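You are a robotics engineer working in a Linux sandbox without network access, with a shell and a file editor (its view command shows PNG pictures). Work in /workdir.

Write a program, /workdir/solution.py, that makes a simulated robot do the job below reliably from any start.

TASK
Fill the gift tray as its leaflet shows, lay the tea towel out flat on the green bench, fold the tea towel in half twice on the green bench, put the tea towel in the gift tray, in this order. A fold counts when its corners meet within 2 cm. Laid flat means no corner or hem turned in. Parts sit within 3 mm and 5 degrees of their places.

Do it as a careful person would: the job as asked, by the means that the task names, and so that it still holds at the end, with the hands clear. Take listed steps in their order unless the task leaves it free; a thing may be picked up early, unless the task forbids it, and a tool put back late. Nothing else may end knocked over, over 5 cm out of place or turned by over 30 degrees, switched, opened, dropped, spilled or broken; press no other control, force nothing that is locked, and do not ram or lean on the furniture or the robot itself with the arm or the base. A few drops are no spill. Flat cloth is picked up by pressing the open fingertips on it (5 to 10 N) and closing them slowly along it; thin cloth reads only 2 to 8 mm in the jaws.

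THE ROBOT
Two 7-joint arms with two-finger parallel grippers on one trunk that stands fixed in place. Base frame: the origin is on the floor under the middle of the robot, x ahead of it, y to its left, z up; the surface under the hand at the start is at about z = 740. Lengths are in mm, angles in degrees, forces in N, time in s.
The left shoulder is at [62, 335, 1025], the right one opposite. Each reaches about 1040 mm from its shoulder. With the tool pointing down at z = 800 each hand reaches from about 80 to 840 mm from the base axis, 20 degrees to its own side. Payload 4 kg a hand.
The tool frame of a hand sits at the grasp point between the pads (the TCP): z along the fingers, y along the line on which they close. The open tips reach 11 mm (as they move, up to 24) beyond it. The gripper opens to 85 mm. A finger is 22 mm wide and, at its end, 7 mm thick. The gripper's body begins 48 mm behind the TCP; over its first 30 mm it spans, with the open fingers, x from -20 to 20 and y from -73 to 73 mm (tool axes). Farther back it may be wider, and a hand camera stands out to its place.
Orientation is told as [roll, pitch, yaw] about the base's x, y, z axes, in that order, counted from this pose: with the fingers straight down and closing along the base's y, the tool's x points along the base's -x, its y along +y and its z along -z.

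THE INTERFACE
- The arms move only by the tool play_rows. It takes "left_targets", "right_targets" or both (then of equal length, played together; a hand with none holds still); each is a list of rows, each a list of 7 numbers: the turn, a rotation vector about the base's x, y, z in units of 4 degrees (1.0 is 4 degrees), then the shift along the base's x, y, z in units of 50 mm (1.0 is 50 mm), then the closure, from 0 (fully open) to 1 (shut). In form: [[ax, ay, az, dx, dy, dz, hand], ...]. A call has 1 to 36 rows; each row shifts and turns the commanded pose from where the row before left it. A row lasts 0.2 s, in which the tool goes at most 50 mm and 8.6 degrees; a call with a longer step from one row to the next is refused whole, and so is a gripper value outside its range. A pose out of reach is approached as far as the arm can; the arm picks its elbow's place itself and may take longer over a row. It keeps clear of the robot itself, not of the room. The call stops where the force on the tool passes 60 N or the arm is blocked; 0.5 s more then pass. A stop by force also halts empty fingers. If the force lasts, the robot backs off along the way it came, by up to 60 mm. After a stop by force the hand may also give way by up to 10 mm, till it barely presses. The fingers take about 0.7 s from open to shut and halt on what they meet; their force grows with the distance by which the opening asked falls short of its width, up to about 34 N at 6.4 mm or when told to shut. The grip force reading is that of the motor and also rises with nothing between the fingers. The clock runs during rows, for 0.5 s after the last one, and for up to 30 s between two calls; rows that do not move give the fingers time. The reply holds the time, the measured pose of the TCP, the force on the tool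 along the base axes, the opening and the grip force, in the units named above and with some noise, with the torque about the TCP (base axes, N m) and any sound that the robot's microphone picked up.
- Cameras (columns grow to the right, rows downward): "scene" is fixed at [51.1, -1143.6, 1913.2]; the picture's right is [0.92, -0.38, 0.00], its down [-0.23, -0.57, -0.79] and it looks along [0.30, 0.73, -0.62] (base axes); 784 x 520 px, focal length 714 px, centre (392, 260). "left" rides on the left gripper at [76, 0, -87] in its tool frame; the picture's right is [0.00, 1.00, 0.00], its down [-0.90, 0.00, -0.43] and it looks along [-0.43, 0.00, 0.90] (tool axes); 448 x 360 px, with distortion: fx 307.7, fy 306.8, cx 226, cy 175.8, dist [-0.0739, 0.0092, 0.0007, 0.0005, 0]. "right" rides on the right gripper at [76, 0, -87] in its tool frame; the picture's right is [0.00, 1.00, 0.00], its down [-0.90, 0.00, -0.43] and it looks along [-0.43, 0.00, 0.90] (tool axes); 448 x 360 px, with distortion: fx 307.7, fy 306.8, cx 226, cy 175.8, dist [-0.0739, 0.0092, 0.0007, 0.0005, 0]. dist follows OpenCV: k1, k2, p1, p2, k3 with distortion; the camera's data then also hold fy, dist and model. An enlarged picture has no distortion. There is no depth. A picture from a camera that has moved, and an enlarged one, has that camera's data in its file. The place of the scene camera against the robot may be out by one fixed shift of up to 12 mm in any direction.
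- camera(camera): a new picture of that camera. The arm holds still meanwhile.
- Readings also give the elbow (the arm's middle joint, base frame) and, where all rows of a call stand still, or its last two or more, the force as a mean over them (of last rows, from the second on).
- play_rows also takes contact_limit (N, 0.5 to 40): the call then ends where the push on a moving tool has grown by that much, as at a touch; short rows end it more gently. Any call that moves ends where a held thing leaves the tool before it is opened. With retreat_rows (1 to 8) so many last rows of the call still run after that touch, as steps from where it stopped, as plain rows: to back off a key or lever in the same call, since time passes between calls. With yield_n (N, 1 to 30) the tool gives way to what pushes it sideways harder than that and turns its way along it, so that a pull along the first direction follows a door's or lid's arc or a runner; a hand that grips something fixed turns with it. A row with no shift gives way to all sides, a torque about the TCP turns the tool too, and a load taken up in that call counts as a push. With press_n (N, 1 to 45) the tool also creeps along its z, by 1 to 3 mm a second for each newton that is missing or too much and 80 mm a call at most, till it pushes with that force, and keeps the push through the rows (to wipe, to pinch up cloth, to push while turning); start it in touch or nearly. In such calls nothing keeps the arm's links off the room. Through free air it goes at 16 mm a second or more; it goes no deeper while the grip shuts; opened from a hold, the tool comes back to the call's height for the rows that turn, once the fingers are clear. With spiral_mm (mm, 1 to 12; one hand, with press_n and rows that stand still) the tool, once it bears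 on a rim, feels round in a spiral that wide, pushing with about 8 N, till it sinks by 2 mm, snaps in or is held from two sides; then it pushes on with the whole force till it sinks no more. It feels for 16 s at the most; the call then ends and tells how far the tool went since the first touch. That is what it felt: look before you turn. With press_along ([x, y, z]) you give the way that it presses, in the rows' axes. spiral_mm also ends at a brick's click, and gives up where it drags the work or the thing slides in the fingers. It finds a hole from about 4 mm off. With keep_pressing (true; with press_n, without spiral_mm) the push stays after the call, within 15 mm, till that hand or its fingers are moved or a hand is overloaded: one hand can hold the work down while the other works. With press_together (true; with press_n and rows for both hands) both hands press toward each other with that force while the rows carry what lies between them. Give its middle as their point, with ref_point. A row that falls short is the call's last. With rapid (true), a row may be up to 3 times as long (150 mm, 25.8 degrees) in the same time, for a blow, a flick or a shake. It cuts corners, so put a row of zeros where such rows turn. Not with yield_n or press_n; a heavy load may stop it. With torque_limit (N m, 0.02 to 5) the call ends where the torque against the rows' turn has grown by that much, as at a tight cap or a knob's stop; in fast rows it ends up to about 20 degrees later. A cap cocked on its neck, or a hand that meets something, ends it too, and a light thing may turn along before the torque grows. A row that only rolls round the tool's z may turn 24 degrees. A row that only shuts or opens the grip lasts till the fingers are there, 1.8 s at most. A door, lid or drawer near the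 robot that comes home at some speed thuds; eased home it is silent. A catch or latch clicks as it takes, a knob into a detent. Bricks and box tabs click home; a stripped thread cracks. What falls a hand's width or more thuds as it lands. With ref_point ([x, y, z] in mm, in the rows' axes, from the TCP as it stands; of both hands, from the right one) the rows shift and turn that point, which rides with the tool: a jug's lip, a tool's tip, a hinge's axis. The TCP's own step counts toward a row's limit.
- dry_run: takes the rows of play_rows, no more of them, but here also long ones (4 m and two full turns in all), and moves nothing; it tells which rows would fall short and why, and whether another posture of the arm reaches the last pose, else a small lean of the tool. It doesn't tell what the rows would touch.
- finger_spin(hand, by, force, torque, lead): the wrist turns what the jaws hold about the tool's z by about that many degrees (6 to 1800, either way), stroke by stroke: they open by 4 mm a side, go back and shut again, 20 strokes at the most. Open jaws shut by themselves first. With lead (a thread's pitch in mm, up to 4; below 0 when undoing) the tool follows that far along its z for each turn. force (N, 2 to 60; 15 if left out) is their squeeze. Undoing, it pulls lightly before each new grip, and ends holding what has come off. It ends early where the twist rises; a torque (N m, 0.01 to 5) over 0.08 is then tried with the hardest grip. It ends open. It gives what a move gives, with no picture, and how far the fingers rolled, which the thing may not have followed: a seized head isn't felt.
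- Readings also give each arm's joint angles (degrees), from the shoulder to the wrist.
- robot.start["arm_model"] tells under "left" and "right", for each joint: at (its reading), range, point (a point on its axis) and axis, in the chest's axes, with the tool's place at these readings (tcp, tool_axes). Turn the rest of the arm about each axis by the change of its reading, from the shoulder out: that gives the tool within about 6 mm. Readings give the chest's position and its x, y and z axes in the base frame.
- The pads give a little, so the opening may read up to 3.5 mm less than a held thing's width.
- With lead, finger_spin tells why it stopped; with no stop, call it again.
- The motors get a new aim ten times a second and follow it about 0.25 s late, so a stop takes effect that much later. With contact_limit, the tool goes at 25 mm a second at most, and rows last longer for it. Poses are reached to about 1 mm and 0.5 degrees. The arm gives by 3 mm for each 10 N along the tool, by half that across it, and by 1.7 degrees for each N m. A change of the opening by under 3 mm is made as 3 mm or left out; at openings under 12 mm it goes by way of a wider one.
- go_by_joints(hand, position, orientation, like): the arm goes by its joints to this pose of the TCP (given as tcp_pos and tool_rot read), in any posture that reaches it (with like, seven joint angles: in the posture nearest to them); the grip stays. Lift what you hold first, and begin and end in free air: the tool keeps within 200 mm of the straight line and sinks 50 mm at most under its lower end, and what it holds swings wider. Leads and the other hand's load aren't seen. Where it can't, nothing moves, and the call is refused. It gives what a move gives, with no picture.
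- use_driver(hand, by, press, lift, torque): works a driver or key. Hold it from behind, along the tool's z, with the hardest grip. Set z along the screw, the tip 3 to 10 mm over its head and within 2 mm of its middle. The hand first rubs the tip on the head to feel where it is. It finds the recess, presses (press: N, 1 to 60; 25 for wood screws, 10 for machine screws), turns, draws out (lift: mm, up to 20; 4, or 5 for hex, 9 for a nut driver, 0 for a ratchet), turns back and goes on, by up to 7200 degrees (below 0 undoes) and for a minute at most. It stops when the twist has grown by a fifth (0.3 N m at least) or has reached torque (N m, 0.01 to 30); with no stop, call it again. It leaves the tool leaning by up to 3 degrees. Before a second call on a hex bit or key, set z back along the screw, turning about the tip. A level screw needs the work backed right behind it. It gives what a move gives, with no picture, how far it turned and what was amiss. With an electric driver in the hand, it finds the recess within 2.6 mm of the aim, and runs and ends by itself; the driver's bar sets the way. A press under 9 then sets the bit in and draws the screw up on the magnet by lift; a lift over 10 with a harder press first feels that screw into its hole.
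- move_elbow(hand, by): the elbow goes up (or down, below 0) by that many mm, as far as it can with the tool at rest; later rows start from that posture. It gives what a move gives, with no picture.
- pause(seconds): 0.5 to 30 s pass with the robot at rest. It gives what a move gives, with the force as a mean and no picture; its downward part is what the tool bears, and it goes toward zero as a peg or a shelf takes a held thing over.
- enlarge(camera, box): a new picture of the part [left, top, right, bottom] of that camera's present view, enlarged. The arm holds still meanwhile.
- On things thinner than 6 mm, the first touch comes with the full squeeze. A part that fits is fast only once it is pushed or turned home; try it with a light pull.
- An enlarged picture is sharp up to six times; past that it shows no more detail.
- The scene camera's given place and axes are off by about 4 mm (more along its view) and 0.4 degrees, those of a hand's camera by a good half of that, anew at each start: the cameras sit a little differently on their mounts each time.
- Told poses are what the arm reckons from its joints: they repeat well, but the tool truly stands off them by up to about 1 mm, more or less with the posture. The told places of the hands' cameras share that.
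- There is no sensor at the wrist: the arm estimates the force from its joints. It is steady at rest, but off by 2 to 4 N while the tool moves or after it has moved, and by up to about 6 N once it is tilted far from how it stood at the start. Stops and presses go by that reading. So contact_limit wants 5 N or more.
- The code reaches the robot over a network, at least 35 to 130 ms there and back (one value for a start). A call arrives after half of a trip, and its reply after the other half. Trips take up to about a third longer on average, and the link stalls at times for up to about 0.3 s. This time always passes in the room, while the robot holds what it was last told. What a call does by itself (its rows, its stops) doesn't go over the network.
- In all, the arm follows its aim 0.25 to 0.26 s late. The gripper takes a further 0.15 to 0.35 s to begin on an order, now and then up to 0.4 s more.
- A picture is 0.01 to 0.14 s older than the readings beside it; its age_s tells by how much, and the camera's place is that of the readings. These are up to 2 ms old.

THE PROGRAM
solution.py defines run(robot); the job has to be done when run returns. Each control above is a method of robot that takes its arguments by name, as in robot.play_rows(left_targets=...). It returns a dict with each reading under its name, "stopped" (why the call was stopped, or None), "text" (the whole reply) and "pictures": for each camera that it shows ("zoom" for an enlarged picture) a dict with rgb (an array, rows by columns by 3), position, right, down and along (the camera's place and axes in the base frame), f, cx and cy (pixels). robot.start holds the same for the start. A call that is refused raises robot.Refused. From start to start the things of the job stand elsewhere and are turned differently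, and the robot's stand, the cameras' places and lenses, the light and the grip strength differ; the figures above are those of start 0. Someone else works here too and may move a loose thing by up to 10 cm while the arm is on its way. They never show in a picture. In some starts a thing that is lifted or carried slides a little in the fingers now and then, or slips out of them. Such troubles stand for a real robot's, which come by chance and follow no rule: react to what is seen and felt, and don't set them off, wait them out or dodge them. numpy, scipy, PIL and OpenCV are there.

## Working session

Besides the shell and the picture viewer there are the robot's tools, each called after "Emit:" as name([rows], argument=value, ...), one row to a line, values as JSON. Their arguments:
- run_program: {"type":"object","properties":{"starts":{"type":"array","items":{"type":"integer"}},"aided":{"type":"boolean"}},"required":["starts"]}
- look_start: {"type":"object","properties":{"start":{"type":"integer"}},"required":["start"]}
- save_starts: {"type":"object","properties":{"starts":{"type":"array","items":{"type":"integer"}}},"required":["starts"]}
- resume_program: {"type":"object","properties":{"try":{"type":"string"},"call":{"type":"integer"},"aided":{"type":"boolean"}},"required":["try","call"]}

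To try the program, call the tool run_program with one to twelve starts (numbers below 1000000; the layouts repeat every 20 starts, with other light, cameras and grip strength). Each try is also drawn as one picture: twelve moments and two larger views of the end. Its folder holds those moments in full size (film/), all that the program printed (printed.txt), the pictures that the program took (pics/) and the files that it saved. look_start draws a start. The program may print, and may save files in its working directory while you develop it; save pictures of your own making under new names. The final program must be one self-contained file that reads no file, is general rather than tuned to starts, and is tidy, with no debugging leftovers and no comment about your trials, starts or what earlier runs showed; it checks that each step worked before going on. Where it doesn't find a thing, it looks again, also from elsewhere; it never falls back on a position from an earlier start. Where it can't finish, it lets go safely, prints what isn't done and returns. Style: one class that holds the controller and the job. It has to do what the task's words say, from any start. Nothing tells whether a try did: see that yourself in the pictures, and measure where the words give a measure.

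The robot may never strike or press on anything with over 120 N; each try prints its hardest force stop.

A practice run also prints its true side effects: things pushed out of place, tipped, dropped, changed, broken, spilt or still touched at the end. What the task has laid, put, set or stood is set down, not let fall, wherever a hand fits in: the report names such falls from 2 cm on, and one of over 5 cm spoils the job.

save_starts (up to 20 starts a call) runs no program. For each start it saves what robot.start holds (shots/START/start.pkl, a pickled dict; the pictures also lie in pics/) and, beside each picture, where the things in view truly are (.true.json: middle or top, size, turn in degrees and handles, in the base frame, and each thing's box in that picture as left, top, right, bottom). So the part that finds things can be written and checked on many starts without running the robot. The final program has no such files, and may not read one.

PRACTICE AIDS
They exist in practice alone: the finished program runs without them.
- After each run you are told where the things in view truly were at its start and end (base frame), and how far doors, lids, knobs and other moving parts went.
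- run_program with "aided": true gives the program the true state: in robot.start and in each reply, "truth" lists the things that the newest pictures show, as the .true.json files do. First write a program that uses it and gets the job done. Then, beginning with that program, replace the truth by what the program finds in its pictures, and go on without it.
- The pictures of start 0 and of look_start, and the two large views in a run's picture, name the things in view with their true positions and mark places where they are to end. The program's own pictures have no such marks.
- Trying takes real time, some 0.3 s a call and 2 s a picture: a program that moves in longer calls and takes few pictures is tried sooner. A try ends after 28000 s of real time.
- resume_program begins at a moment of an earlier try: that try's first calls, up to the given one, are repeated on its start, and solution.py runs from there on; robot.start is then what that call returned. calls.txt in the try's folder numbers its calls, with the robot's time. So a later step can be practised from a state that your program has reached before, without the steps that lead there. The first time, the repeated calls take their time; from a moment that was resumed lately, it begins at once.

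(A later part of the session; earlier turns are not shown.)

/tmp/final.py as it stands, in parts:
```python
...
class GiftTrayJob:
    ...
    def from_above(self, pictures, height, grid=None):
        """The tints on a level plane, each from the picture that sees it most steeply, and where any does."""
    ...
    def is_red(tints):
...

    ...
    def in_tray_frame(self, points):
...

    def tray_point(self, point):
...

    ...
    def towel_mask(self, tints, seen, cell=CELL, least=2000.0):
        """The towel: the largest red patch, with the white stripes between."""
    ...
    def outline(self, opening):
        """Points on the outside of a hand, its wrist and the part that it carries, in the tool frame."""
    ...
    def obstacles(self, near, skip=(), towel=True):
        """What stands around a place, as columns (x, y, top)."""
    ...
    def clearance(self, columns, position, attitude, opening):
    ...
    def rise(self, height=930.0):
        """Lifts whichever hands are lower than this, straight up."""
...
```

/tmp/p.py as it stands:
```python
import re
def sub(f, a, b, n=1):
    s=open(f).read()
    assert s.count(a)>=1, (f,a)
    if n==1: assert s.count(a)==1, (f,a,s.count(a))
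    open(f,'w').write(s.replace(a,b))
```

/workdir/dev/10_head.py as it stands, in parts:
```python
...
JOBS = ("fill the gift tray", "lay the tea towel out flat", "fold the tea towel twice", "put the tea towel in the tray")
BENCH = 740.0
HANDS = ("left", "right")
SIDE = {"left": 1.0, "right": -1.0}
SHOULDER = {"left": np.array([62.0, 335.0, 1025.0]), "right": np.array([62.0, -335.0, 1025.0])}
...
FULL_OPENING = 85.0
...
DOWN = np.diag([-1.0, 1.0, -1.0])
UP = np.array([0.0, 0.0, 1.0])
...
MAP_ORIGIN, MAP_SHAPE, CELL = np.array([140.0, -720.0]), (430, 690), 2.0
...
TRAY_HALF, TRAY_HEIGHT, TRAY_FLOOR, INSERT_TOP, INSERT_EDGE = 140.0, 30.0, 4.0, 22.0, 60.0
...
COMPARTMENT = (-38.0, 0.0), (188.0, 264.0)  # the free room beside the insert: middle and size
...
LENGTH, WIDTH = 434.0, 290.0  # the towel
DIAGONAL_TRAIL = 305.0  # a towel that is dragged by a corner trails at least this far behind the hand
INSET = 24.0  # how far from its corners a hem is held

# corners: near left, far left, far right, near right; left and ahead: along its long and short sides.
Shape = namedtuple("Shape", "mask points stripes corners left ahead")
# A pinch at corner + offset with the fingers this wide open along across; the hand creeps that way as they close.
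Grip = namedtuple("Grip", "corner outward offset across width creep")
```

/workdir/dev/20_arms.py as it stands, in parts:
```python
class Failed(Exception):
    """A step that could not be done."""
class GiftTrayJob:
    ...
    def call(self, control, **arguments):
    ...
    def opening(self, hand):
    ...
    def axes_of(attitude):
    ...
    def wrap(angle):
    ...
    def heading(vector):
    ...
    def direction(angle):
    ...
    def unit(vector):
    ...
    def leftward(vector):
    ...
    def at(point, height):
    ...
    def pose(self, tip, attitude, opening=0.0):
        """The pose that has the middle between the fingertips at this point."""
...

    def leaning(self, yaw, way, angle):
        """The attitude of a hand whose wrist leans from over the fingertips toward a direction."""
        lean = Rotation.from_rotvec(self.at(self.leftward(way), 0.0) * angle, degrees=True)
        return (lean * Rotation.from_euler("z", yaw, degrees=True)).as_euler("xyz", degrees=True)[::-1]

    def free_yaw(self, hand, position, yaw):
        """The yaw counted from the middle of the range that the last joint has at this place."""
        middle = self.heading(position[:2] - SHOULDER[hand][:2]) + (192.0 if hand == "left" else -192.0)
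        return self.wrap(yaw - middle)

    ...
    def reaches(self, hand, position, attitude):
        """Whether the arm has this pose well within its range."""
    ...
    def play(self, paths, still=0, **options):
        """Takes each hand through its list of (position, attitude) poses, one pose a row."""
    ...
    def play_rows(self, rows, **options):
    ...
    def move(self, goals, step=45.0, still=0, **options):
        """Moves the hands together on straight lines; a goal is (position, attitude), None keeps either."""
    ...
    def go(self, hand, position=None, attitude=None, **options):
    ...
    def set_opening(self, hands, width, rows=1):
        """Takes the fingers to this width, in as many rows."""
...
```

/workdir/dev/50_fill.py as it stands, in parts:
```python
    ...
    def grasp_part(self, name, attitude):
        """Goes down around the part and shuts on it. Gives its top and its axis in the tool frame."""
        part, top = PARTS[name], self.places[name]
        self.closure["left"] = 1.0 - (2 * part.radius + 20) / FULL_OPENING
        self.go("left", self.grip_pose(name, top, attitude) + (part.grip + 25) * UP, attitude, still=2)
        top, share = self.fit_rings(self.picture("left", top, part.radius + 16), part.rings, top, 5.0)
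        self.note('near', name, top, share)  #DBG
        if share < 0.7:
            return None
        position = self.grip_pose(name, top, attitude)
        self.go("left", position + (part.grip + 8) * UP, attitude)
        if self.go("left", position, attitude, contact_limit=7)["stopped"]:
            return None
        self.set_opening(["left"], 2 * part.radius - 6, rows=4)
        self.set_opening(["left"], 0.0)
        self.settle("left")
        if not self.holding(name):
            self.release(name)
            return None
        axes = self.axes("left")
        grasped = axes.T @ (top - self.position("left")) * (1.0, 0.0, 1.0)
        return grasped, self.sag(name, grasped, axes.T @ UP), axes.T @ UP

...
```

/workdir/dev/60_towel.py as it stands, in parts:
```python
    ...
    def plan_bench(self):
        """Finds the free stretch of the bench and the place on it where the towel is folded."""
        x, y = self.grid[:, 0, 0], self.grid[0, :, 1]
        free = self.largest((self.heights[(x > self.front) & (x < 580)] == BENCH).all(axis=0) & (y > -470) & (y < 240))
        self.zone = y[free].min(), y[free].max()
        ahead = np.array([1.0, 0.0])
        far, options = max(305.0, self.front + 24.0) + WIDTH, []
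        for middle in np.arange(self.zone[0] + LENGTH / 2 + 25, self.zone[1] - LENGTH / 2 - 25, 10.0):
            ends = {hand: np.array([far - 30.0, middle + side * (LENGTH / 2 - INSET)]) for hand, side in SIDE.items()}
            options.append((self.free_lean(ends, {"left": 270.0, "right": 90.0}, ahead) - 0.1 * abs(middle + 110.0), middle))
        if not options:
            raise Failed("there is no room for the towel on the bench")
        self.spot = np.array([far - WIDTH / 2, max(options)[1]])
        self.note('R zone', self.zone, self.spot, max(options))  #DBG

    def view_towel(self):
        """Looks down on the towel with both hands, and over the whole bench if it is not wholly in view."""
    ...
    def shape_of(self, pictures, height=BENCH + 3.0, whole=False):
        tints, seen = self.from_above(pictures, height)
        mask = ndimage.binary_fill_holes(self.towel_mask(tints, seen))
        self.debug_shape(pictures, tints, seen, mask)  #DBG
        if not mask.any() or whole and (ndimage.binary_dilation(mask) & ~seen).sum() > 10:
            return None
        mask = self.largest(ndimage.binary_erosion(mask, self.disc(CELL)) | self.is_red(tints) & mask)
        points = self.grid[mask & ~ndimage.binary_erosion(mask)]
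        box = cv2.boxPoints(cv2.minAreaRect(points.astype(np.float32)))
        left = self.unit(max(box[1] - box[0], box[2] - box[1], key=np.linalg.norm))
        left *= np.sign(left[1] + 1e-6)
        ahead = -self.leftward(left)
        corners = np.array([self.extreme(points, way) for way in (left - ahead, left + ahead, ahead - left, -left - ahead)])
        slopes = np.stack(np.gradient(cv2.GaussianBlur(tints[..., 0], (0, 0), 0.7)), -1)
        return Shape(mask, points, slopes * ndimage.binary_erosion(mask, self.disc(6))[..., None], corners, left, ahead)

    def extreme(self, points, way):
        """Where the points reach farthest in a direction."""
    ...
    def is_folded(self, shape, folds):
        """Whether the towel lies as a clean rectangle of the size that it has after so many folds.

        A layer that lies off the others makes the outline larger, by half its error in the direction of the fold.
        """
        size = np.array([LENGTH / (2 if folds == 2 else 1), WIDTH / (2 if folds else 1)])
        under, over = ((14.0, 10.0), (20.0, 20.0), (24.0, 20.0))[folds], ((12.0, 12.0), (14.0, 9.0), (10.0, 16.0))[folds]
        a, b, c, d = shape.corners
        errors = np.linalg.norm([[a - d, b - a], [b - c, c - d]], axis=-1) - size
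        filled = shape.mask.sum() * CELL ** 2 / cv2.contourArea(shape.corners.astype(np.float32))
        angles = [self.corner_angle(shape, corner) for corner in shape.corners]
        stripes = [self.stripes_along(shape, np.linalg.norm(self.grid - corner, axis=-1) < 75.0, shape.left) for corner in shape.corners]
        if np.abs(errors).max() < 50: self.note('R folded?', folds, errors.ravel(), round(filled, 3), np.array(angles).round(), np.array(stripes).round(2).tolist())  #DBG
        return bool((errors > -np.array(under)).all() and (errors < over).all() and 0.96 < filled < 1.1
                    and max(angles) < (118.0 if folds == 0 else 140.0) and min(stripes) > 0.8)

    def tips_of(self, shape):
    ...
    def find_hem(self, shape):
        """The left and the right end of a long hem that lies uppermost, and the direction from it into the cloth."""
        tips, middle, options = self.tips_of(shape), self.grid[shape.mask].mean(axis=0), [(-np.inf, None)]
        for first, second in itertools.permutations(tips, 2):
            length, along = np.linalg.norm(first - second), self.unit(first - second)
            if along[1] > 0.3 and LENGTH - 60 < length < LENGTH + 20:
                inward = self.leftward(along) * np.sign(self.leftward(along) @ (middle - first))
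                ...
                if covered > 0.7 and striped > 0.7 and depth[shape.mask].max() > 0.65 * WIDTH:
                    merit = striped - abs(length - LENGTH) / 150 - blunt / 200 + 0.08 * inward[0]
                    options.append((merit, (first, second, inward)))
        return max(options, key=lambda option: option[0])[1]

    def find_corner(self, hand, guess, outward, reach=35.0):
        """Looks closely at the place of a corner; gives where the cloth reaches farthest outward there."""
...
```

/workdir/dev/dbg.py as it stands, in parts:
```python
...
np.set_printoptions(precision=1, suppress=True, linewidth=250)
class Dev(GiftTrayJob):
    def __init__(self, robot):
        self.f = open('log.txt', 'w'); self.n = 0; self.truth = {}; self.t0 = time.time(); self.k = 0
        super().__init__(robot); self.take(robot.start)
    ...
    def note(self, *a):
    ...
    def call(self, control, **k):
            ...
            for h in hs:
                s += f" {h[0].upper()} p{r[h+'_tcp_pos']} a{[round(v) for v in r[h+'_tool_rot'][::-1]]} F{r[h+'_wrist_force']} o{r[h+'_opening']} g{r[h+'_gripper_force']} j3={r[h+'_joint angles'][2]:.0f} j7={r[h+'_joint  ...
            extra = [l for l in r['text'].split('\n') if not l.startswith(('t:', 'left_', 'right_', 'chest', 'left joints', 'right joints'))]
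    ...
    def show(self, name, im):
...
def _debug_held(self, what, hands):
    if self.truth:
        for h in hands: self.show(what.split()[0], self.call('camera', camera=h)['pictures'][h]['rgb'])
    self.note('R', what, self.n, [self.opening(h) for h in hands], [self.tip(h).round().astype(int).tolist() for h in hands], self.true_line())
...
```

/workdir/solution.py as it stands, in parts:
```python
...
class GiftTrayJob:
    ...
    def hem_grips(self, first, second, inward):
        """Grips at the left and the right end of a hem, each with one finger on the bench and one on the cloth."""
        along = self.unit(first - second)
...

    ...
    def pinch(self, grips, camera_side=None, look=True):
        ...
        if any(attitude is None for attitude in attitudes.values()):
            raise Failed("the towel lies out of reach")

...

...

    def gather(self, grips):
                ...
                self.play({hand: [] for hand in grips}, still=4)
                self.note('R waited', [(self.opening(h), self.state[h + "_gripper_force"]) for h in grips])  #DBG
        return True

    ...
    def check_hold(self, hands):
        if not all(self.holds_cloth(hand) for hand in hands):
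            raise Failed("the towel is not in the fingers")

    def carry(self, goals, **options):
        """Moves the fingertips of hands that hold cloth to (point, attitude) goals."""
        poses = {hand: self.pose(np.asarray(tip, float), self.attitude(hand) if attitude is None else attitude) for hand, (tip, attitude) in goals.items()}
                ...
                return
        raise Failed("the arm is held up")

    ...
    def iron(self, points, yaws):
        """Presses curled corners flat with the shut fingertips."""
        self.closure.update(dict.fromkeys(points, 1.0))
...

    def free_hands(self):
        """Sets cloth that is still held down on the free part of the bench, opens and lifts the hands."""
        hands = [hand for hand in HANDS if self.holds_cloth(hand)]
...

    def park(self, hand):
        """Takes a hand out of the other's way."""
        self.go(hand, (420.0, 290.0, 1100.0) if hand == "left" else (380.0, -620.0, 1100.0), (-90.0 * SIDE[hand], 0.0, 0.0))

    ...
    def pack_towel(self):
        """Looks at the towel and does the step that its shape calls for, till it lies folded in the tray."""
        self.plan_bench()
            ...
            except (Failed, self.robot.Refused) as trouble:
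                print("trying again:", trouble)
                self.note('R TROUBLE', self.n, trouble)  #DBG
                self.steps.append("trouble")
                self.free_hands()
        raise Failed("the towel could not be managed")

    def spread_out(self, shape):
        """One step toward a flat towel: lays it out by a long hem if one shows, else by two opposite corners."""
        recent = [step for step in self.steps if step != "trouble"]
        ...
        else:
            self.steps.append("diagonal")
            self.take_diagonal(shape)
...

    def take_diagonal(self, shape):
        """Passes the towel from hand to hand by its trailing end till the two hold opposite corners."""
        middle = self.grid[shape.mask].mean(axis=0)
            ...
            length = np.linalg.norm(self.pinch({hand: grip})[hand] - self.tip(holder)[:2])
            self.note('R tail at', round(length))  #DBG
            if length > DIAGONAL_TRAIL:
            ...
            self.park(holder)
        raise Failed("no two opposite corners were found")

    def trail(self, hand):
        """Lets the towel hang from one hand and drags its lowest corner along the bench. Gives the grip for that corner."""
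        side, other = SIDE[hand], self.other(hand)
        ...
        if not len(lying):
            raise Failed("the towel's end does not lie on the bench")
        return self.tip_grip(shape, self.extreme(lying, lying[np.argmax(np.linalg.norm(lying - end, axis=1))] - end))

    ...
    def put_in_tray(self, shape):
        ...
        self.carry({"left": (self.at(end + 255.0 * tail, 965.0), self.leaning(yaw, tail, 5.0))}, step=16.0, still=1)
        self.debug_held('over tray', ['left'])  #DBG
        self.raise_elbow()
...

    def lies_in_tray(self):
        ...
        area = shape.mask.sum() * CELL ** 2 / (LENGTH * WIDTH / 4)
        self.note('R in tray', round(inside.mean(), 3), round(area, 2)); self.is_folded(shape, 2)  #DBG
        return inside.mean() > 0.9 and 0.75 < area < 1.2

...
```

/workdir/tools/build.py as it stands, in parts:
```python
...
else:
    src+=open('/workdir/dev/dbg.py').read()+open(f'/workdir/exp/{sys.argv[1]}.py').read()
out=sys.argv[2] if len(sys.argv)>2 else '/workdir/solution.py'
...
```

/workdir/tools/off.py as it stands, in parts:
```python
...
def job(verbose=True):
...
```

View /workdir/view/7.png

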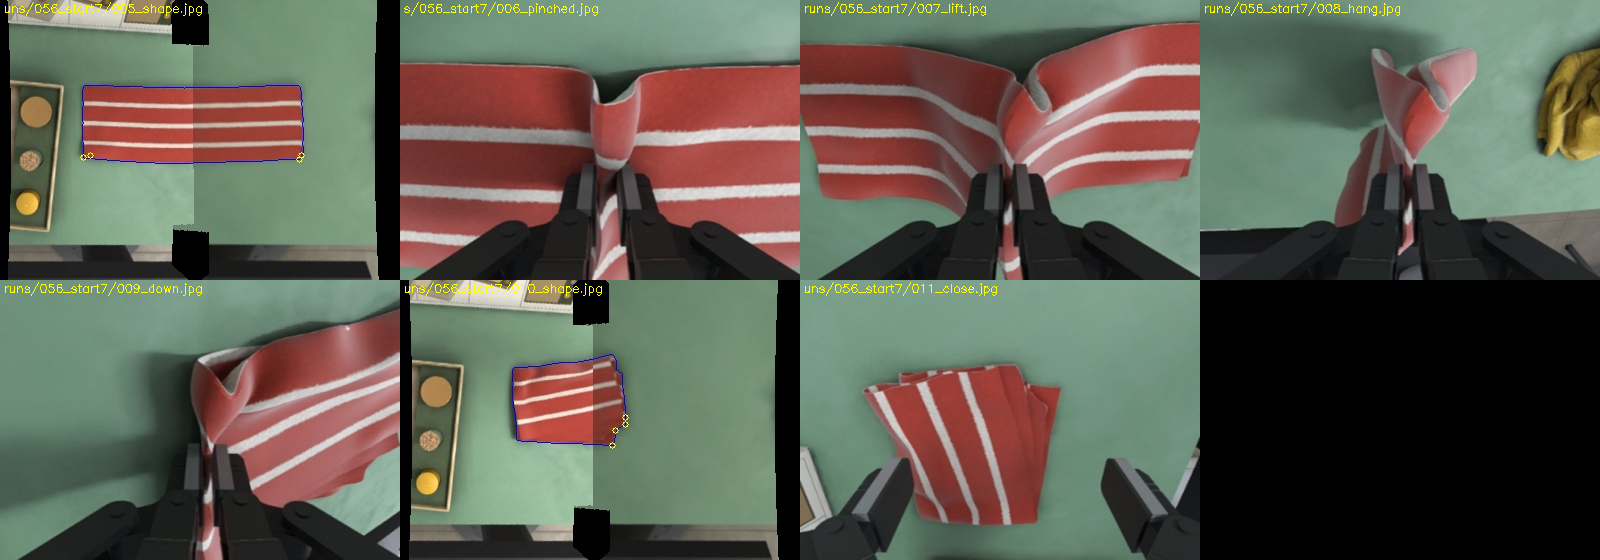

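```bash
cd /workdir && cp dev/70_cloth.py /tmp/70_old.py && cat > dev/70_cloth.py <<'EOF'

    # ------------------------------------------------------------------ handling cloth

    def corner_grip(self, corner, inward, depth=INSET, width=64.0):
        """A grip across a corner, with a finger on the bench on either side of it."""
        return Grip(corner, -inward, depth * inward, self.leftward(inward), width, 0.0, True)

    def tip_grip(self, shape, tip):
        """A grip across a tip of the outline."""
        return self.corner_grip(tip, self.unit(self.grid[shape.mask & (np.linalg.norm(self.grid - tip, axis=-1) < 45.0)].mean(axis=0) - tip))

    def hem_grips(self, first, second, inward):
        """Grips at the left and the right end of a hem, each with one finger on the bench and one on the cloth."""
        along = self.unit(first - second)
        return {hand: Grip(end, self.unit(side * along - inward), 10.0 * inward - side * INSET * along, inward, 40.0, 10.0, True)
                for (hand, side), end in zip(SIDE.items(), (first, second))}

    def ridge_grips(self, first, second):
        """Grips at the two ends of a line across the towel, which raise it to a ridge."""
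        along = self.unit(first - second)
        return {hand: Grip(end, side * along, -16.0 * side * along, self.leftward(along), 62.0, 0.0, False)
                for (hand, side), end in zip(SIDE.items(), (first, second))}

    def grip_attitude(self, hand, grip):
        """The attitude for a grip that leaves room around the hand, with the camera outward if it may be; None if there is none."""
        tip = self.at(grip.mark + grip.offset, BENCH + 6.0)
        columns, options = self.obstacles(tip, towel=False), [(-np.inf, None)]
        for yaw, tilt in itertools.product(self.heading(grip.across) + np.array([90.0, -90.0]), (0.0, 14.0, -14.0)):
            position, attitude = self.pose(tip, (yaw, tilt, 0.0), grip.width)
            room = self.clearance(columns, position, attitude, grip.width)
            if self.reaches(hand, position, attitude) and room > 1.0 and tip[0] > self.front + 10.0:
                options.append((min(room, 8.0) - 0.3 * abs(tilt) - 3.0 * self.direction(yaw) @ grip.outward, attitude))
        return max(options, key=lambda option: option[0])[1]

    def pinch(self, grips, shape):
        """Looks at each place from close by, presses the open fingertips down there and shuts them slowly."""
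        attitudes = {hand: self.grip_attitude(hand, grip) for hand, grip in grips.items()}
        if any(attitude is None for attitude in attitudes.values()):
            raise Failed("the towel lies out of reach")

        def poses(height):
            return {hand: self.pose(self.at(grip.mark + grip.offset, height), attitudes[hand], grip.width) for hand, grip in grips.items()}

        self.move({hand: (self.at(pose[0], max(self.position(hand)[2] - 150.0, 900.0)), pose[1]) for hand, pose in poses(850.0).items()})
        self.move(poses(850.0), still=2)
        grips = {hand: grip._replace(mark=self.find_mark(hand, grip, shape)) for hand, grip in grips.items()}
        self.closure.update({hand: 1.0 - grip.width / FULL_OPENING for hand, grip in grips.items()})
        self.move(poses(BENCH + 35.0), step=25.0, still=1)
        self.move(poses(BENCH + 5.0), step=12.0)
        for _ in range(4):
            if self.gather(grips):
                break
        self.debug_held('pinched', grips)  #DBG
        self.check_hold(grips)

    def gather(self, grips):
        """Shuts the fingers while they press on the bench. False if a fold that gave way cut this short."""
        self.play({hand: [] for hand in grips}, still=4, press_n=8, press_along=[0.0, 0.0, -1.0])
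        rows = {}
        for hand, grip in grips.items():
            start = min(self.opening(hand), grip.width)
            widths = np.r_[np.linspace(start, min(start, 8.0), 9), np.zeros(4)]
            creeps = -np.diff(widths, prepend=start) * grip.creep / grip.width
            rows[hand] = [[0.0, 0.0, 0.0, *(creep * grip.across / 50.0), 0.0, 1.0 - width / FULL_OPENING] for creep, width in zip(creeps, widths)]
            self.closure[hand] = 1.0
        if self.play_rows(rows, press_n=8, press_along=[0.0, 0.0, -1.0])["stopped"]:
            return False
        for _ in range(5):
            if min(self.state[hand + "_gripper_force"] for hand in grips) < 14.0:
                self.play({hand: [] for hand in grips}, still=4)
                self.note('R waited', [(self.opening(h), self.state[h + "_gripper_force"]) for h in grips])  #DBG
        return True

    def holds_cloth(self, hand):
        return self.closure[hand] == 1.0 and 0.9 < self.opening(hand) < 25.0

    def check_hold(self, hands):
        if not all(self.holds_cloth(hand) for hand in hands):
            raise Failed("the towel is not in the fingers")

    def carry(self, goals, **options):
        """Moves the fingertips of hands that hold cloth to (point, attitude) goals."""
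        poses = {hand: self.pose(np.asarray(tip, float), self.attitude(hand) if attitude is None else attitude) for hand, (tip, attitude) in goals.items()}
        for _ in range(4):
            stopped = self.move(poses, **options)["stopped"]
            self.check_hold(goals)
            if not stopped:
                return
        raise Failed("the arm is held up")

    def bar(self):
        """The line between the fingertips of the two hands: its middle, the way that it faces and its length."""
        line = (self.tip("left") - self.tip("right"))[:2]
        return (self.tip("left") + self.tip("right"))[:2] / 2, self.heading(line) - 90.0, np.linalg.norm(line)

    def sweep(self, middle, height, facing=None, span=None, lean=(0.0, 0.0), step=20.0, **options):
        """Moves the two hands as if they held the ends of a bar."""
        for _ in range(4):
            here, faces, length = self.bar()
            turn = 0.0 if facing is None else self.wrap(facing - faces)
            starts = {hand: np.array([*here, self.tip(hand)[2], 0.0, length, *self.upright(hand)[1]]) for hand in HANDS}
            goal = np.array([*middle, height, turn, span or length, *lean])
            change = np.max([np.abs(goal - start) for start in starts.values()], axis=0)
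            count = int(np.ceil(max((np.linalg.norm(change[:3]) + change[4] / 2) / step, (change[3] + np.linalg.norm(change[5:])) / 5.0, 1.0)))
            paths = {hand: [self.pose(row[:3] + self.at(side * row[4] / 2 * self.direction(faces + row[3] + 90.0), 0.0),
                                      self.leaning(self.upright(hand)[0] + row[3], row[5:]))
                            for row in np.linspace(starts[hand], goal, count + 1)[1:]] for hand, side in SIDE.items()}
            stopped = self.play(paths, **options)["stopped"]
            self.check_hold(HANDS)
            if not stopped or "contact_limit" in options:
                return
        raise Failed("the arms are held up")

    def draw_down(self, start, end, drop, lean, floor=BENCH):
        """Lays cloth that hangs over start out toward end; it comes down on a shallow line, so that its hem trails."""
        way = self.unit(end - start)
        run = np.linalg.norm(end - start)
        self.sweep(start + 0.3 * run * way, floor + drop - 0.2 * run, lean=lean, step=16.0)
        self.sweep(end - 35.0 * way, floor + 28.0, lean=lean, step=18.0)
        self.sweep(end, floor + 8.0, lean=lean, step=12.0, still=1)
        self.debug_held('down', HANDS)  #DBG

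    def let_go(self, way, width, steps):
        """Opens and draws the fingers off; a step is (how far onward, how far up, the share of the lean that is left)."""
        self.closure.update(dict.fromkeys(HANDS, 1.0 - width / FULL_OPENING))
        self.play({hand: [self.pose(self.tip(hand) + self.at(on * way, up), self.leaning(self.upright(hand)[0], share * self.upright(hand)[1]))
                          for on, up, share in steps] for hand in HANDS})

    def stroke_off(self, way):
        """Lets go of a ridge and strokes it over, so that it falls onward."""
        self.let_go(way, 14.0, [(0, 1, 1.0), (0, 2, 1.0), (0, 3, 1.0), (0, 4, 1.0)])
        self.let_go(way, 20.0, [(6, 3, 0.95), (14, 7, 0.85), (24, 13, 0.75), (35, 23, 0.65), (45, 40, 0.5), (45, 65, 0.35)])

    def lift_off(self, way):
        """Lets go of a hem where it lies."""
        self.let_go(way, 38.0, [(0, 0, 1.0), (0, 1, 1.0), (0, 2, 1.0), (0, 3, 1.0), (4, 10, 1.0), (12, 25, 1.0), (20, 45, 1.0), (20, 70, 1.0)])

    def iron(self, points):
        """Presses curled corners flat with the shut fingertips."""
        self.closure.update(dict.fromkeys(points, 1.0))
        for height, step in ((60.0, 45.0), (8.0, 15.0)):
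            self.move({hand: self.pose(self.at(point, BENCH + height), (self.upright(hand)[0], 0.0, 0.0)) for hand, point in points.items()}, step=step, still=1)
        self.play({hand: [] for hand in points}, still=4, press_n=10)
        self.move({hand: (self.position(hand) + 40.0 * UP, None) for hand in points}, step=20.0)

    def free_hands(self):
        """Sets cloth that is still held down on the free part of the bench, opens and lifts the hands."""
        hands = [hand for hand in HANDS if self.holds_cloth(hand)]
        if hands:
            middle = np.mean([self.tip(hand) for hand in hands], axis=0)
            if middle[2] > BENCH + 45.0:
                over = np.clip(middle[:2], self.spot - (30.0, 100.0), self.spot + (60.0, 100.0)) - middle[:2]
                self.move({hand: (self.position(hand) + self.at(over, 0.0), None) for hand in hands}, step=30.0)
                self.move({hand: (self.position(hand) - (middle[2] - BENCH - 30.0) * UP, None) for hand in hands}, step=30.0)
            self.set_opening(hands, 40.0, rows=3)
        self.rise(900.0)

    def park(self, hand):
        """Takes a hand out of the other's way."""
        self.go(hand, (420.0, 290.0, 1100.0) if hand == "left" else (380.0, -620.0, 1100.0), (-90.0 * SIDE[hand], 0.0, 0.0))

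    # ------------------------------------------------------------------ the towel's steps

    def pack_towel(self):
        """Looks at the towel and does the step that its shape calls for, till it lies folded in the tray."""
        self.plan_bench()
        folds, refolds = -1, 0
        for _ in range(45):
            try:
                shape = self.view_towel()
                reached = next((count for count in (folds + 1, folds) if 0 <= count <= 2 and self.is_folded(shape, count)), -1)
                refolds = refolds + 1 if reached == folds else 0
                folds = reached if refolds < 4 else -1
                self.done[1:] = JOBS[1:1 + (folds > -1) + (folds > 1)]
                self.note('R STATE', self.n, round(self.state['t']), 'folds', folds, self.steps[-3:])  #DBG
                if (self.fold_first, self.fold_second, self.put_in_tray, self.spread_out)[folds](shape):
                    return
            except (Failed, self.robot.Refused) as trouble:
                print("trying again:", trouble)
                self.note('R TROUBLE', self.n, trouble)  #DBG
                self.steps.append("trouble")
                self.free_hands()
        raise Failed("the towel could not be managed")

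    def spread_out(self, shape):
        """One step toward a flat towel: lays it out by a long hem if one shows, else by two opposite corners."""
        recent = [step for step in self.steps if step != "trouble"]
        hem = self.find_hem(shape) if recent[-4:] != ["hem"] * 4 else None
        if hem is not None:
            self.steps.append("hem")
            self.pinch(self.hem_grips(*hem), shape)
            self.lay_out(LENGTH - 2 * INSET, WIDTH - 24.0, hem[2][0] < 0.0)
        else:
            self.steps.append("diagonal")
            self.take_diagonal(shape)
            self.lay_out(np.hypot(LENGTH, WIDTH) - 2 * INSET - 15.0, WIDTH - 65.0, True)

    def take_diagonal(self, shape):
        """Passes the towel from hand to hand by its trailing end till the two hold opposite corners."""
        middle = self.grid[shape.mask].mean(axis=0)
        tips = sorted(self.tips_of(shape), key=lambda tip: -np.linalg.norm(tip - middle))
        grips = [(hand, self.tip_grip(shape, tip)) for tip in tips for hand in HANDS[::-1]]
        usable = [(hand, grip) for hand, grip in grips if self.grip_attitude(hand, grip) is not None]
        if not usable:
            raise Failed("the towel lies out of reach")
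        hand, grip = usable[self.steps[-6:].count("trouble") % len(usable)]
        self.park(self.other(hand))
        self.pinch({hand: grip}, shape)
        self.carry({hand: (self.at(self.tip(hand), 900.0), None)}, step=35.0)
        for _ in range(4):
            grip, shape = self.trail(hand)
            holder, hand = hand, self.other(hand)
            length = np.linalg.norm(grip.mark - self.tip(holder)[:2])
            self.pinch({hand: grip}, shape)
            self.note('R tail at', round(length))  #DBG
            self.carry({hand: (self.tip(hand) + (0.0, 25.0 * SIDE[holder], 130.0), None)}, step=30.0)
            if length > DIAGONAL_TRAIL:
                return
            self.carry({each: ((450.0, self.spot[1] + 125.0 * SIDE[each], height), (-90.0 * SIDE[each], 0.0, 0.0))
                        for each, height in ((holder, 960.0), (hand, 1040.0))}, step=35.0)
            self.set_opening([holder], 60.0, rows=2)
            self.go(holder, self.position(holder) + (0.0, 60.0 * SIDE[holder], 60.0))
            self.park(holder)
        raise Failed("no two opposite corners were found")

    def trail(self, hand):
        """Lets the towel hang from one hand and drags its lowest corner along the bench. Gives the grip for that corner."""
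        side, other = SIDE[hand], self.other(hand)
        start, end = (self.zone[0] + 85.0, self.zone[1] - 25.0) if hand == "left" else (self.zone[1] - 85.0, self.zone[0] + 15.0)
        start, end = np.array([self.spot[0] - 20.0, start]), np.array([self.spot[0] - 10.0, end])
        reach, yaw = SHOULDER[hand][:2] - start, -90.0 * side
        lean = np.clip(0.15 * (np.linalg.norm(reach) - 480.0), 12.0, 50.0)
        self.carry({hand: (self.at(self.spot, 1200.0), self.leaning(yaw, 25.0 * self.unit(reach)))}, step=40.0)
        self.carry({hand: (self.at(start, 1255.0), self.leaning(yaw, lean * self.unit(reach)))}, step=30.0, still=3)
        self.debug_held('hanging', [hand])  #DBG
        self.carry({hand: (self.at(end, 1000.0), (yaw, 0.0, 0.0))}, step=26.0)
        self.closure[other] = 0.0
        self.go(other, (450.0, end[1] - 400.0 * side, 1080.0), (-yaw, 8.0, 0.0), still=2)
        shape = self.shape_of([self.picture(other)])
        lying = shape.points[(end[1] - shape.points[:, 1]) * side > 60.0] if shape else []
        if not len(lying):
            raise Failed("the towel's end does not lie on the bench")
        return self.tip_grip(shape, self.extreme(lying, lying[np.argmax(np.linalg.norm(lying - end, axis=1))] - end)), shape

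    def lay_out(self, span, drop, away):
        """Lifts the towel by the two points in the hands, stretches it and draws it onto the bench.

        Drawn away from the robot, its hem is first let down in front of the bench and comes up over the edge.
        """
        middle, _, length = self.bar()
        y = self.spot[1]
        self.sweep(middle, 900.0, span=min(length, span) - 15.0, step=30.0)
        self.sweep((450.0, y), BENCH + drop + 80.0, 0.0, step=30.0)
        self.sweep((450.0, y), BENCH + drop + 80.0, 0.0, span, step=5.0, contact_limit=6)
        self.debug_held(f'stretched {self.bar()[2]:.0f}', HANDS)  #DBG
        if away:
            way, start, end = np.array([1.0, 0.0]), np.array([self.front - 45.0, y]), np.array([self.spot[0] + WIDTH / 2 - 18.0, y])
            self.sweep(start, BENCH + drop + 50.0, 0.0, lean=25.0 * way, step=25.0, still=3)
            self.sweep(start, BENCH + drop - 35.0, 0.0, lean=25.0 * way)
            self.sweep(start + 0.45 * (end - start), BENCH + 85.0, lean=15.0 * way)
            self.sweep(end - 35.0 * way, BENCH + 28.0)
            self.sweep(end, BENCH + 6.0, step=12.0, still=1)
        else:
            way, start, end = np.array([-1.0, 0.0]), np.array([self.spot[0] + WIDTH / 2 + 5.0, y]), np.array([self.spot[0] - WIDTH / 2 + 25.0, y])
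            self.sweep(start, BENCH + drop + 20.0, 0.0, step=25.0, still=3)
            self.draw_down(start, end, drop + 20.0, (0.0, 0.0))
        self.lift_off(way)

    def fold(self, shape, ends, facing, start, end, drop):
        """Raises the line between two points of the outline to a ridge, lets both halves hang from it and lays them down together."""
        self.steps.append("fold")
        self.pinch(self.ridge_grips(*ends), shape)
        middle, _, span = self.bar()
        way = self.unit(end - start)
        self.sweep(middle, BENCH + drop + 30.0, span=span, step=18.0)
        self.sweep(start, BENCH + drop + 20.0, facing, span, 10.0 * way, step=22.0, still=3)
        self.debug_held('hang', HANDS)  #DBG
        self.draw_down(start, end, drop + 20.0, 28.0 * way)
        self.stroke_off(way)

    def fold_first(self, shape):
        """Brings the short hems together."""
        (a, b, c, d), y = shape.corners, self.spot[1]
        self.fold(shape, ((b + c) / 2, (a + d) / 2), 0.0, np.array([self.front + 15.0, y]).clip(min=(270.0, y)), np.array([545.0, y]), LENGTH / 2 - 22.0)

    def fold_second(self, shape):
        """Brings the two pairs of corners together."""
        (a, b, c, d), y = shape.corners, self.spot[1]
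        self.fold(shape, ((b + c) / 2, (a + d) / 2), -90.0, np.array([435.0, y - 80.0]), np.array([435.0, y + 120.0]), WIDTH / 2 - 22.0)

    def put_in_tray(self, shape):
        """Takes the packet across the two ends of its back, where every layer is caught, and draws it into the tray."""
        self.steps.append("tray")
        (near, far, _, _), left, ahead = shape.corners, shape.left, shape.ahead
        self.pinch({"left": self.corner_grip(far, self.unit(-left - ahead), 27.0, 80.0),
                    "right": self.corner_grip(near, self.unit(ahead - left), 27.0, 80.0)}, shape)
        way = self.direction(self.tray[2])
        way *= np.sign(way[1])
        middle, _, span = self.bar()
        centre, drop = self.tray_point(COMPARTMENT[0]), WIDTH / 2 - 15.0
        start, end = centre - (COMPARTMENT[1][0] / 2 + 5.0) * way, centre + (WIDTH / 4 - 8.0) * way
        lean = self.tray_lean(end, way, span)
        self.sweep(middle - 50.0 * left, BENCH + 80.0, span=span, step=16.0)
        self.sweep(middle - 70.0 * left, BENCH + drop + 115.0, span=span, step=18.0)
        self.debug_held('packet', HANDS)  #DBG
        self.sweep(start + 15.0 * way, BENCH + drop + 115.0, self.heading(way) - 180.0, span, lean, step=18.0, still=3)
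        self.sweep(start + 15.0 * way, BENCH + drop + 25.0, span=span, lean=lean, step=14.0)
        self.debug_held('over tray', HANDS)  #DBG
        self.draw_down(start + 15.0 * way, end, drop + 20.0, lean, BENCH + TRAY_FLOOR + 2.0)
        self.let_go(way, 30.0, [(0, 0, 1.0), (0, 1, 1.0), (0, 2, 1.0), (0, 3, 1.0), (-3, 10, 1.0), (-8, 25, 1.0), (-15, 45, 1.0), (-30, 80, 1.0), (-50, 120, 1.0)])
        return self.lies_in_tray()

    def tray_lean(self, end, way, span):
        """How far the hands have to lean back from the wall for the right one to reach into the tray."""
        tip = self.at(end + span / 2 * self.leftward(way), BENCH + 12.0)
        yaw = self.upright("right")[0]
        return next((-angle * way for angle in np.arange(15.0, 45.0, 2.5) if self.reaches("right", *self.pose(tip, self.leaning(yaw, -angle * way)))), -45.0 * way)

    def lies_in_tray(self):
        middle = self.tray_point(COMPARTMENT[0])
        self.closure["left"] = 0.0
        self.move({"left": (self.at(middle - (-20.0, 60.0), 1040.0), (180.0, 0.0, 0.0)), "right": ((400.0, -150.0, 1000.0), (0.0, 0.0, 0.0))}, still=2)
        shape = self.shape_of([self.picture("left")], BENCH + 10.0)
        if shape is None:
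            return False
        inside = (np.abs(self.in_tray_frame(self.grid[shape.mask]) - COMPARTMENT[0]) < np.array(COMPARTMENT[1]) / 2 + 12.0).all(axis=1)
        area = shape.mask.sum() * CELL ** 2 / (LENGTH * WIDTH / 4)
        self.note('R in tray', round(inside.mean(), 3), round(area, 2)); self.is_folded(shape, 2)  #DBG
        return inside.mean() > 0.9 and 0.75 < area < 1.2

EOF
sed -n '/# -* the job/,$p' /tmp/70_old.py >> dev/70_cloth.py
cat > /tmp/a4.py <<'EOF'
exec(open('/tmp/p.py').read())
sub('dev/10_head.py','''# A pinch at corner + offset with the fingers this wide open along across; the hand creeps that way as they close.
Grip = namedtuple("Grip", "corner outward offset across width creep")''','''# A pinch at mark + offset, where mark is a point of the outline. The fingers stand this wide open along
# across, and the hand creeps that way as they shut.
Grip = namedtuple("Grip", "mark outward offset across width creep at_corner")''')
sub('dev/10_head.py','left and ahead: along its long and short sides.','left and ahead: the ways that its sides run.')
s=open('dev/20_arms.py').read()
a=s.index('    def leaning'); b=s.index('    def free_yaw')
s=s[:a]+'''    def leaning(self, yaw, lean):
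        """The attitude of a hand whose wrist leans from over the fingertips; lean is a level vector as long as the angle."""
        turn = Rotation.from_rotvec(self.at(self.leftward(lean), 0.0), degrees=True)
        return (turn * Rotation.from_euler("z", yaw, degrees=True)).as_euler("xyz", degrees=True)[::-1]

    def upright(self, hand):
        """A hand's attitude as the yaw and the lean that leaning takes."""
        axes = self.axes(hand)
        lean = -self.unit(axes[:2, 2]) * np.degrees(np.arccos(min(-axes[2, 2], 1.0)))
        return self.heading(-(self.axes_of(self.leaning(0.0, -lean)) @ DOWN @ axes)[:, 0]), lean

'''+s[b:]
open('dev/20_arms.py','w').write(s)
f='dev/60_towel.py'
s=open(f).read()
a=s.index('        ahead = np.array([1.0, 0.0])'); b=s.index('        self.note(\'R zone')
s=s[:a]+'''        if self.zone[1] - self.zone[0] < LENGTH + 50.0:
            raise Failed("there is no room for the towel on the bench")
        self.spot = np.array([max(300.0, self.front + 20.0) + WIDTH / 2, np.clip(-115.0, self.zone[0] + LENGTH / 2 + 50.0, self.zone[1] - LENGTH / 2 - 60.0)])
'''+s[b:]
a=s.index('    def find_corner')
s=s[:a]+'''    def find_mark(self, hand, grip, shape):
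        """Looks closely at the place of a grip: a corner is found anew, elsewhere the towel must lie as it did."""
        picture = self.picture(hand)
        if grip.at_corner:
            grid = grip.mark + np.stack(np.mgrid[-90:91, -90:91], -1)
            tints, seen = self.from_above([picture], BENCH + 3.0, grid)
            mask = self.towel_mask(tints, seen, 1.0, 200.0) & (np.linalg.norm(grid - grip.mark, axis=-1) < 50.0)
            mask = ndimage.binary_erosion(mask) | self.is_red(tints) & mask
            corner = self.extreme(grid[mask], grip.outward) if mask.any() else None
            self.debug_corner(picture, grip.mark, corner)  #DBG
            if corner is not None and np.linalg.norm(corner - grip.mark) < 35.0:
                return corner
        else:
            tints, seen = self.from_above([picture], BENCH + 3.0)
            mask = self.towel_mask(tints, seen)
            self.note('overlap', round((mask & shape.mask).sum() / ((mask | shape.mask) & seen).sum(), 3))  #DBG
            if (mask & shape.mask).sum() > 0.9 * ((mask | shape.mask) & seen).sum():
                return grip.mark
        raise Failed("the towel was moved")
'''
open(f,'w').write(s)
sub(f,"self.spot, max(options))","self.spot)")
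sub(f,'''        left = self.unit(max(box[1] - box[0], box[2] - box[1], key=np.linalg.norm))
        left *= np.sign(left[1] + 1e-6)
''','''        left = max((self.unit(side) for side in box - np.roll(box, 1, axis=0)), key=lambda way: way[1])
''')
sub(f,'''        size = np.array([LENGTH / (2 if folds == 2 else 1), WIDTH / (2 if folds else 1)])
        under, over = ((14.0, 10.0), (20.0, 20.0), (24.0, 20.0))[folds], ((12.0, 12.0), (14.0, 9.0), (10.0, 16.0))[folds]
''','''        size = np.array(((LENGTH, WIDTH), (WIDTH, LENGTH / 2), (WIDTH / 2, LENGTH / 2))[folds])
        under, over = ((14.0, 14.0), (20.0, 20.0), (24.0, 24.0))[folds], ((12.0, 12.0), (14.0, 12.0), (12.0, 14.0))[folds]
''')
sub(f,"< 75.0, shape.left) for","< 75.0, shape.ahead if folds else shape.left) for")
sub(f,"+ 0.08 * inward[0]","- 0.08 * inward[0]")
s=open('dev/dbg.py').read()
s=s.replace("for h in hands: self.show(what.split()[0], self.call('camera', camera=h)['pictures'][h]['rgb'])","for h in list(hands)[:self.shots]: self.show(what.split()[0], self.call('camera', camera=h)['pictures'][h]['rgb'])").replace("class Dev(GiftTrayJob):\n","class Dev(GiftTrayJob):\n    shots = 2\n")
open('dev/dbg.py','w').write(s)
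EOF
python3 /tmp/a4.py
cat > exp/m3.py <<'EOF'
def experiment(j):
    j.refind(); j.plan_bench()
    j.fold_first(j.view_towel())
    shape=j.view_towel(); j.is_folded(shape,1); j.note('R HALF',j.n)
    j.fold_second(shape)
    shape=j.view_towel(); j.is_folded(shape,2); j.note('R PACKET',j.n)
    j.put_in_tray(shape)
EOF
python3 tools/build.py m3; python3 tools/check.py | head -2; cat > /tmp/t.py <<'EOF'
import sys; sys.path.insert(0,'/workdir/tools')
from off import *
j=job(); j.state=dict(j.state)
for yaw,lean in ((30,(10,-20)),(-150,(0,0)),(100,(-25,3))):
    a=j.leaning(yaw,np.array(lean,float)); j.state['left_tool_rot']=list(a[::-1]); print(j.upright('left'), j.axes('left')[:,2].round(2))
EOF
python3 /tmp/t.py; python3 tools/build.py m3
```

```text
undefined attrs {'shots'}
unused methods {'run', 'iron'}
(np.float64(29.999999999999996), array([ 10., -20.])) [-0.2  0.3 -0.9]
(np.float64(-150.0), array([-0., -0.])) [ 0.  0. -1.]
(np.float64(100.00000000000001), array([-25.,   3.])) [ 0.4 -0.1 -0.9]
```

```bash
cd /workdir; ls; ls dev exp tools; wc -l dev/*.py; cat exp/m3.py
```

```text
dev
exp
pics
runs
shots
solution.py
start0
tmp_v
tools
view
dev:
10_head.py
20_arms.py
30_see.py
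40_room.py
50_fill.py
60_towel.py
70_cloth.py
base0.py
dbg.py
dbg_old.py

exp:
all.py
c1.py
c2.py
c3.py
c4.py
c5.py
c6.py
c7.py
d1.py
d2.py
d3.py
d4.py
d5.py
d6.py
d7.py
d8.py
d9.py
e1.py
e2.py
e3.py
f1.py
f2.py
f3.py
f4.py
f5.py
f6.py
f7.py
f8.py
f9.py
fill.py
g1.py
g2.py
g3.py
m1.py
m2.py
m3.py
none.py
survey.py
towel.py

tools:
build.py
check.py
geo.py
last.sh
lg.py
mont.py
off.py
r.sh
res.sh
truth.py
    68 dev/10_head.py
   171 dev/20_arms.py
   288 dev/30_see.py
    88 dev/40_room.py
   234 dev/50_fill.py
   109 dev/60_towel.py
   347 dev/70_cloth.py
    53 dev/base0.py
   108 dev/dbg.py
   294 dev/dbg_old.py
  1760 total
def experiment(j):
    j.refind(); j.plan_bench()
    j.fold_first(j.view_towel())
    shape=j.view_towel(); j.is_folded(shape,1); j.note('R HALF',j.n)
    j.fold_second(shape)
    shape=j.view_towel(); j.is_folded(shape,2); j.note('R PACKET',j.n)
    j.put_in_tray(shape)
```

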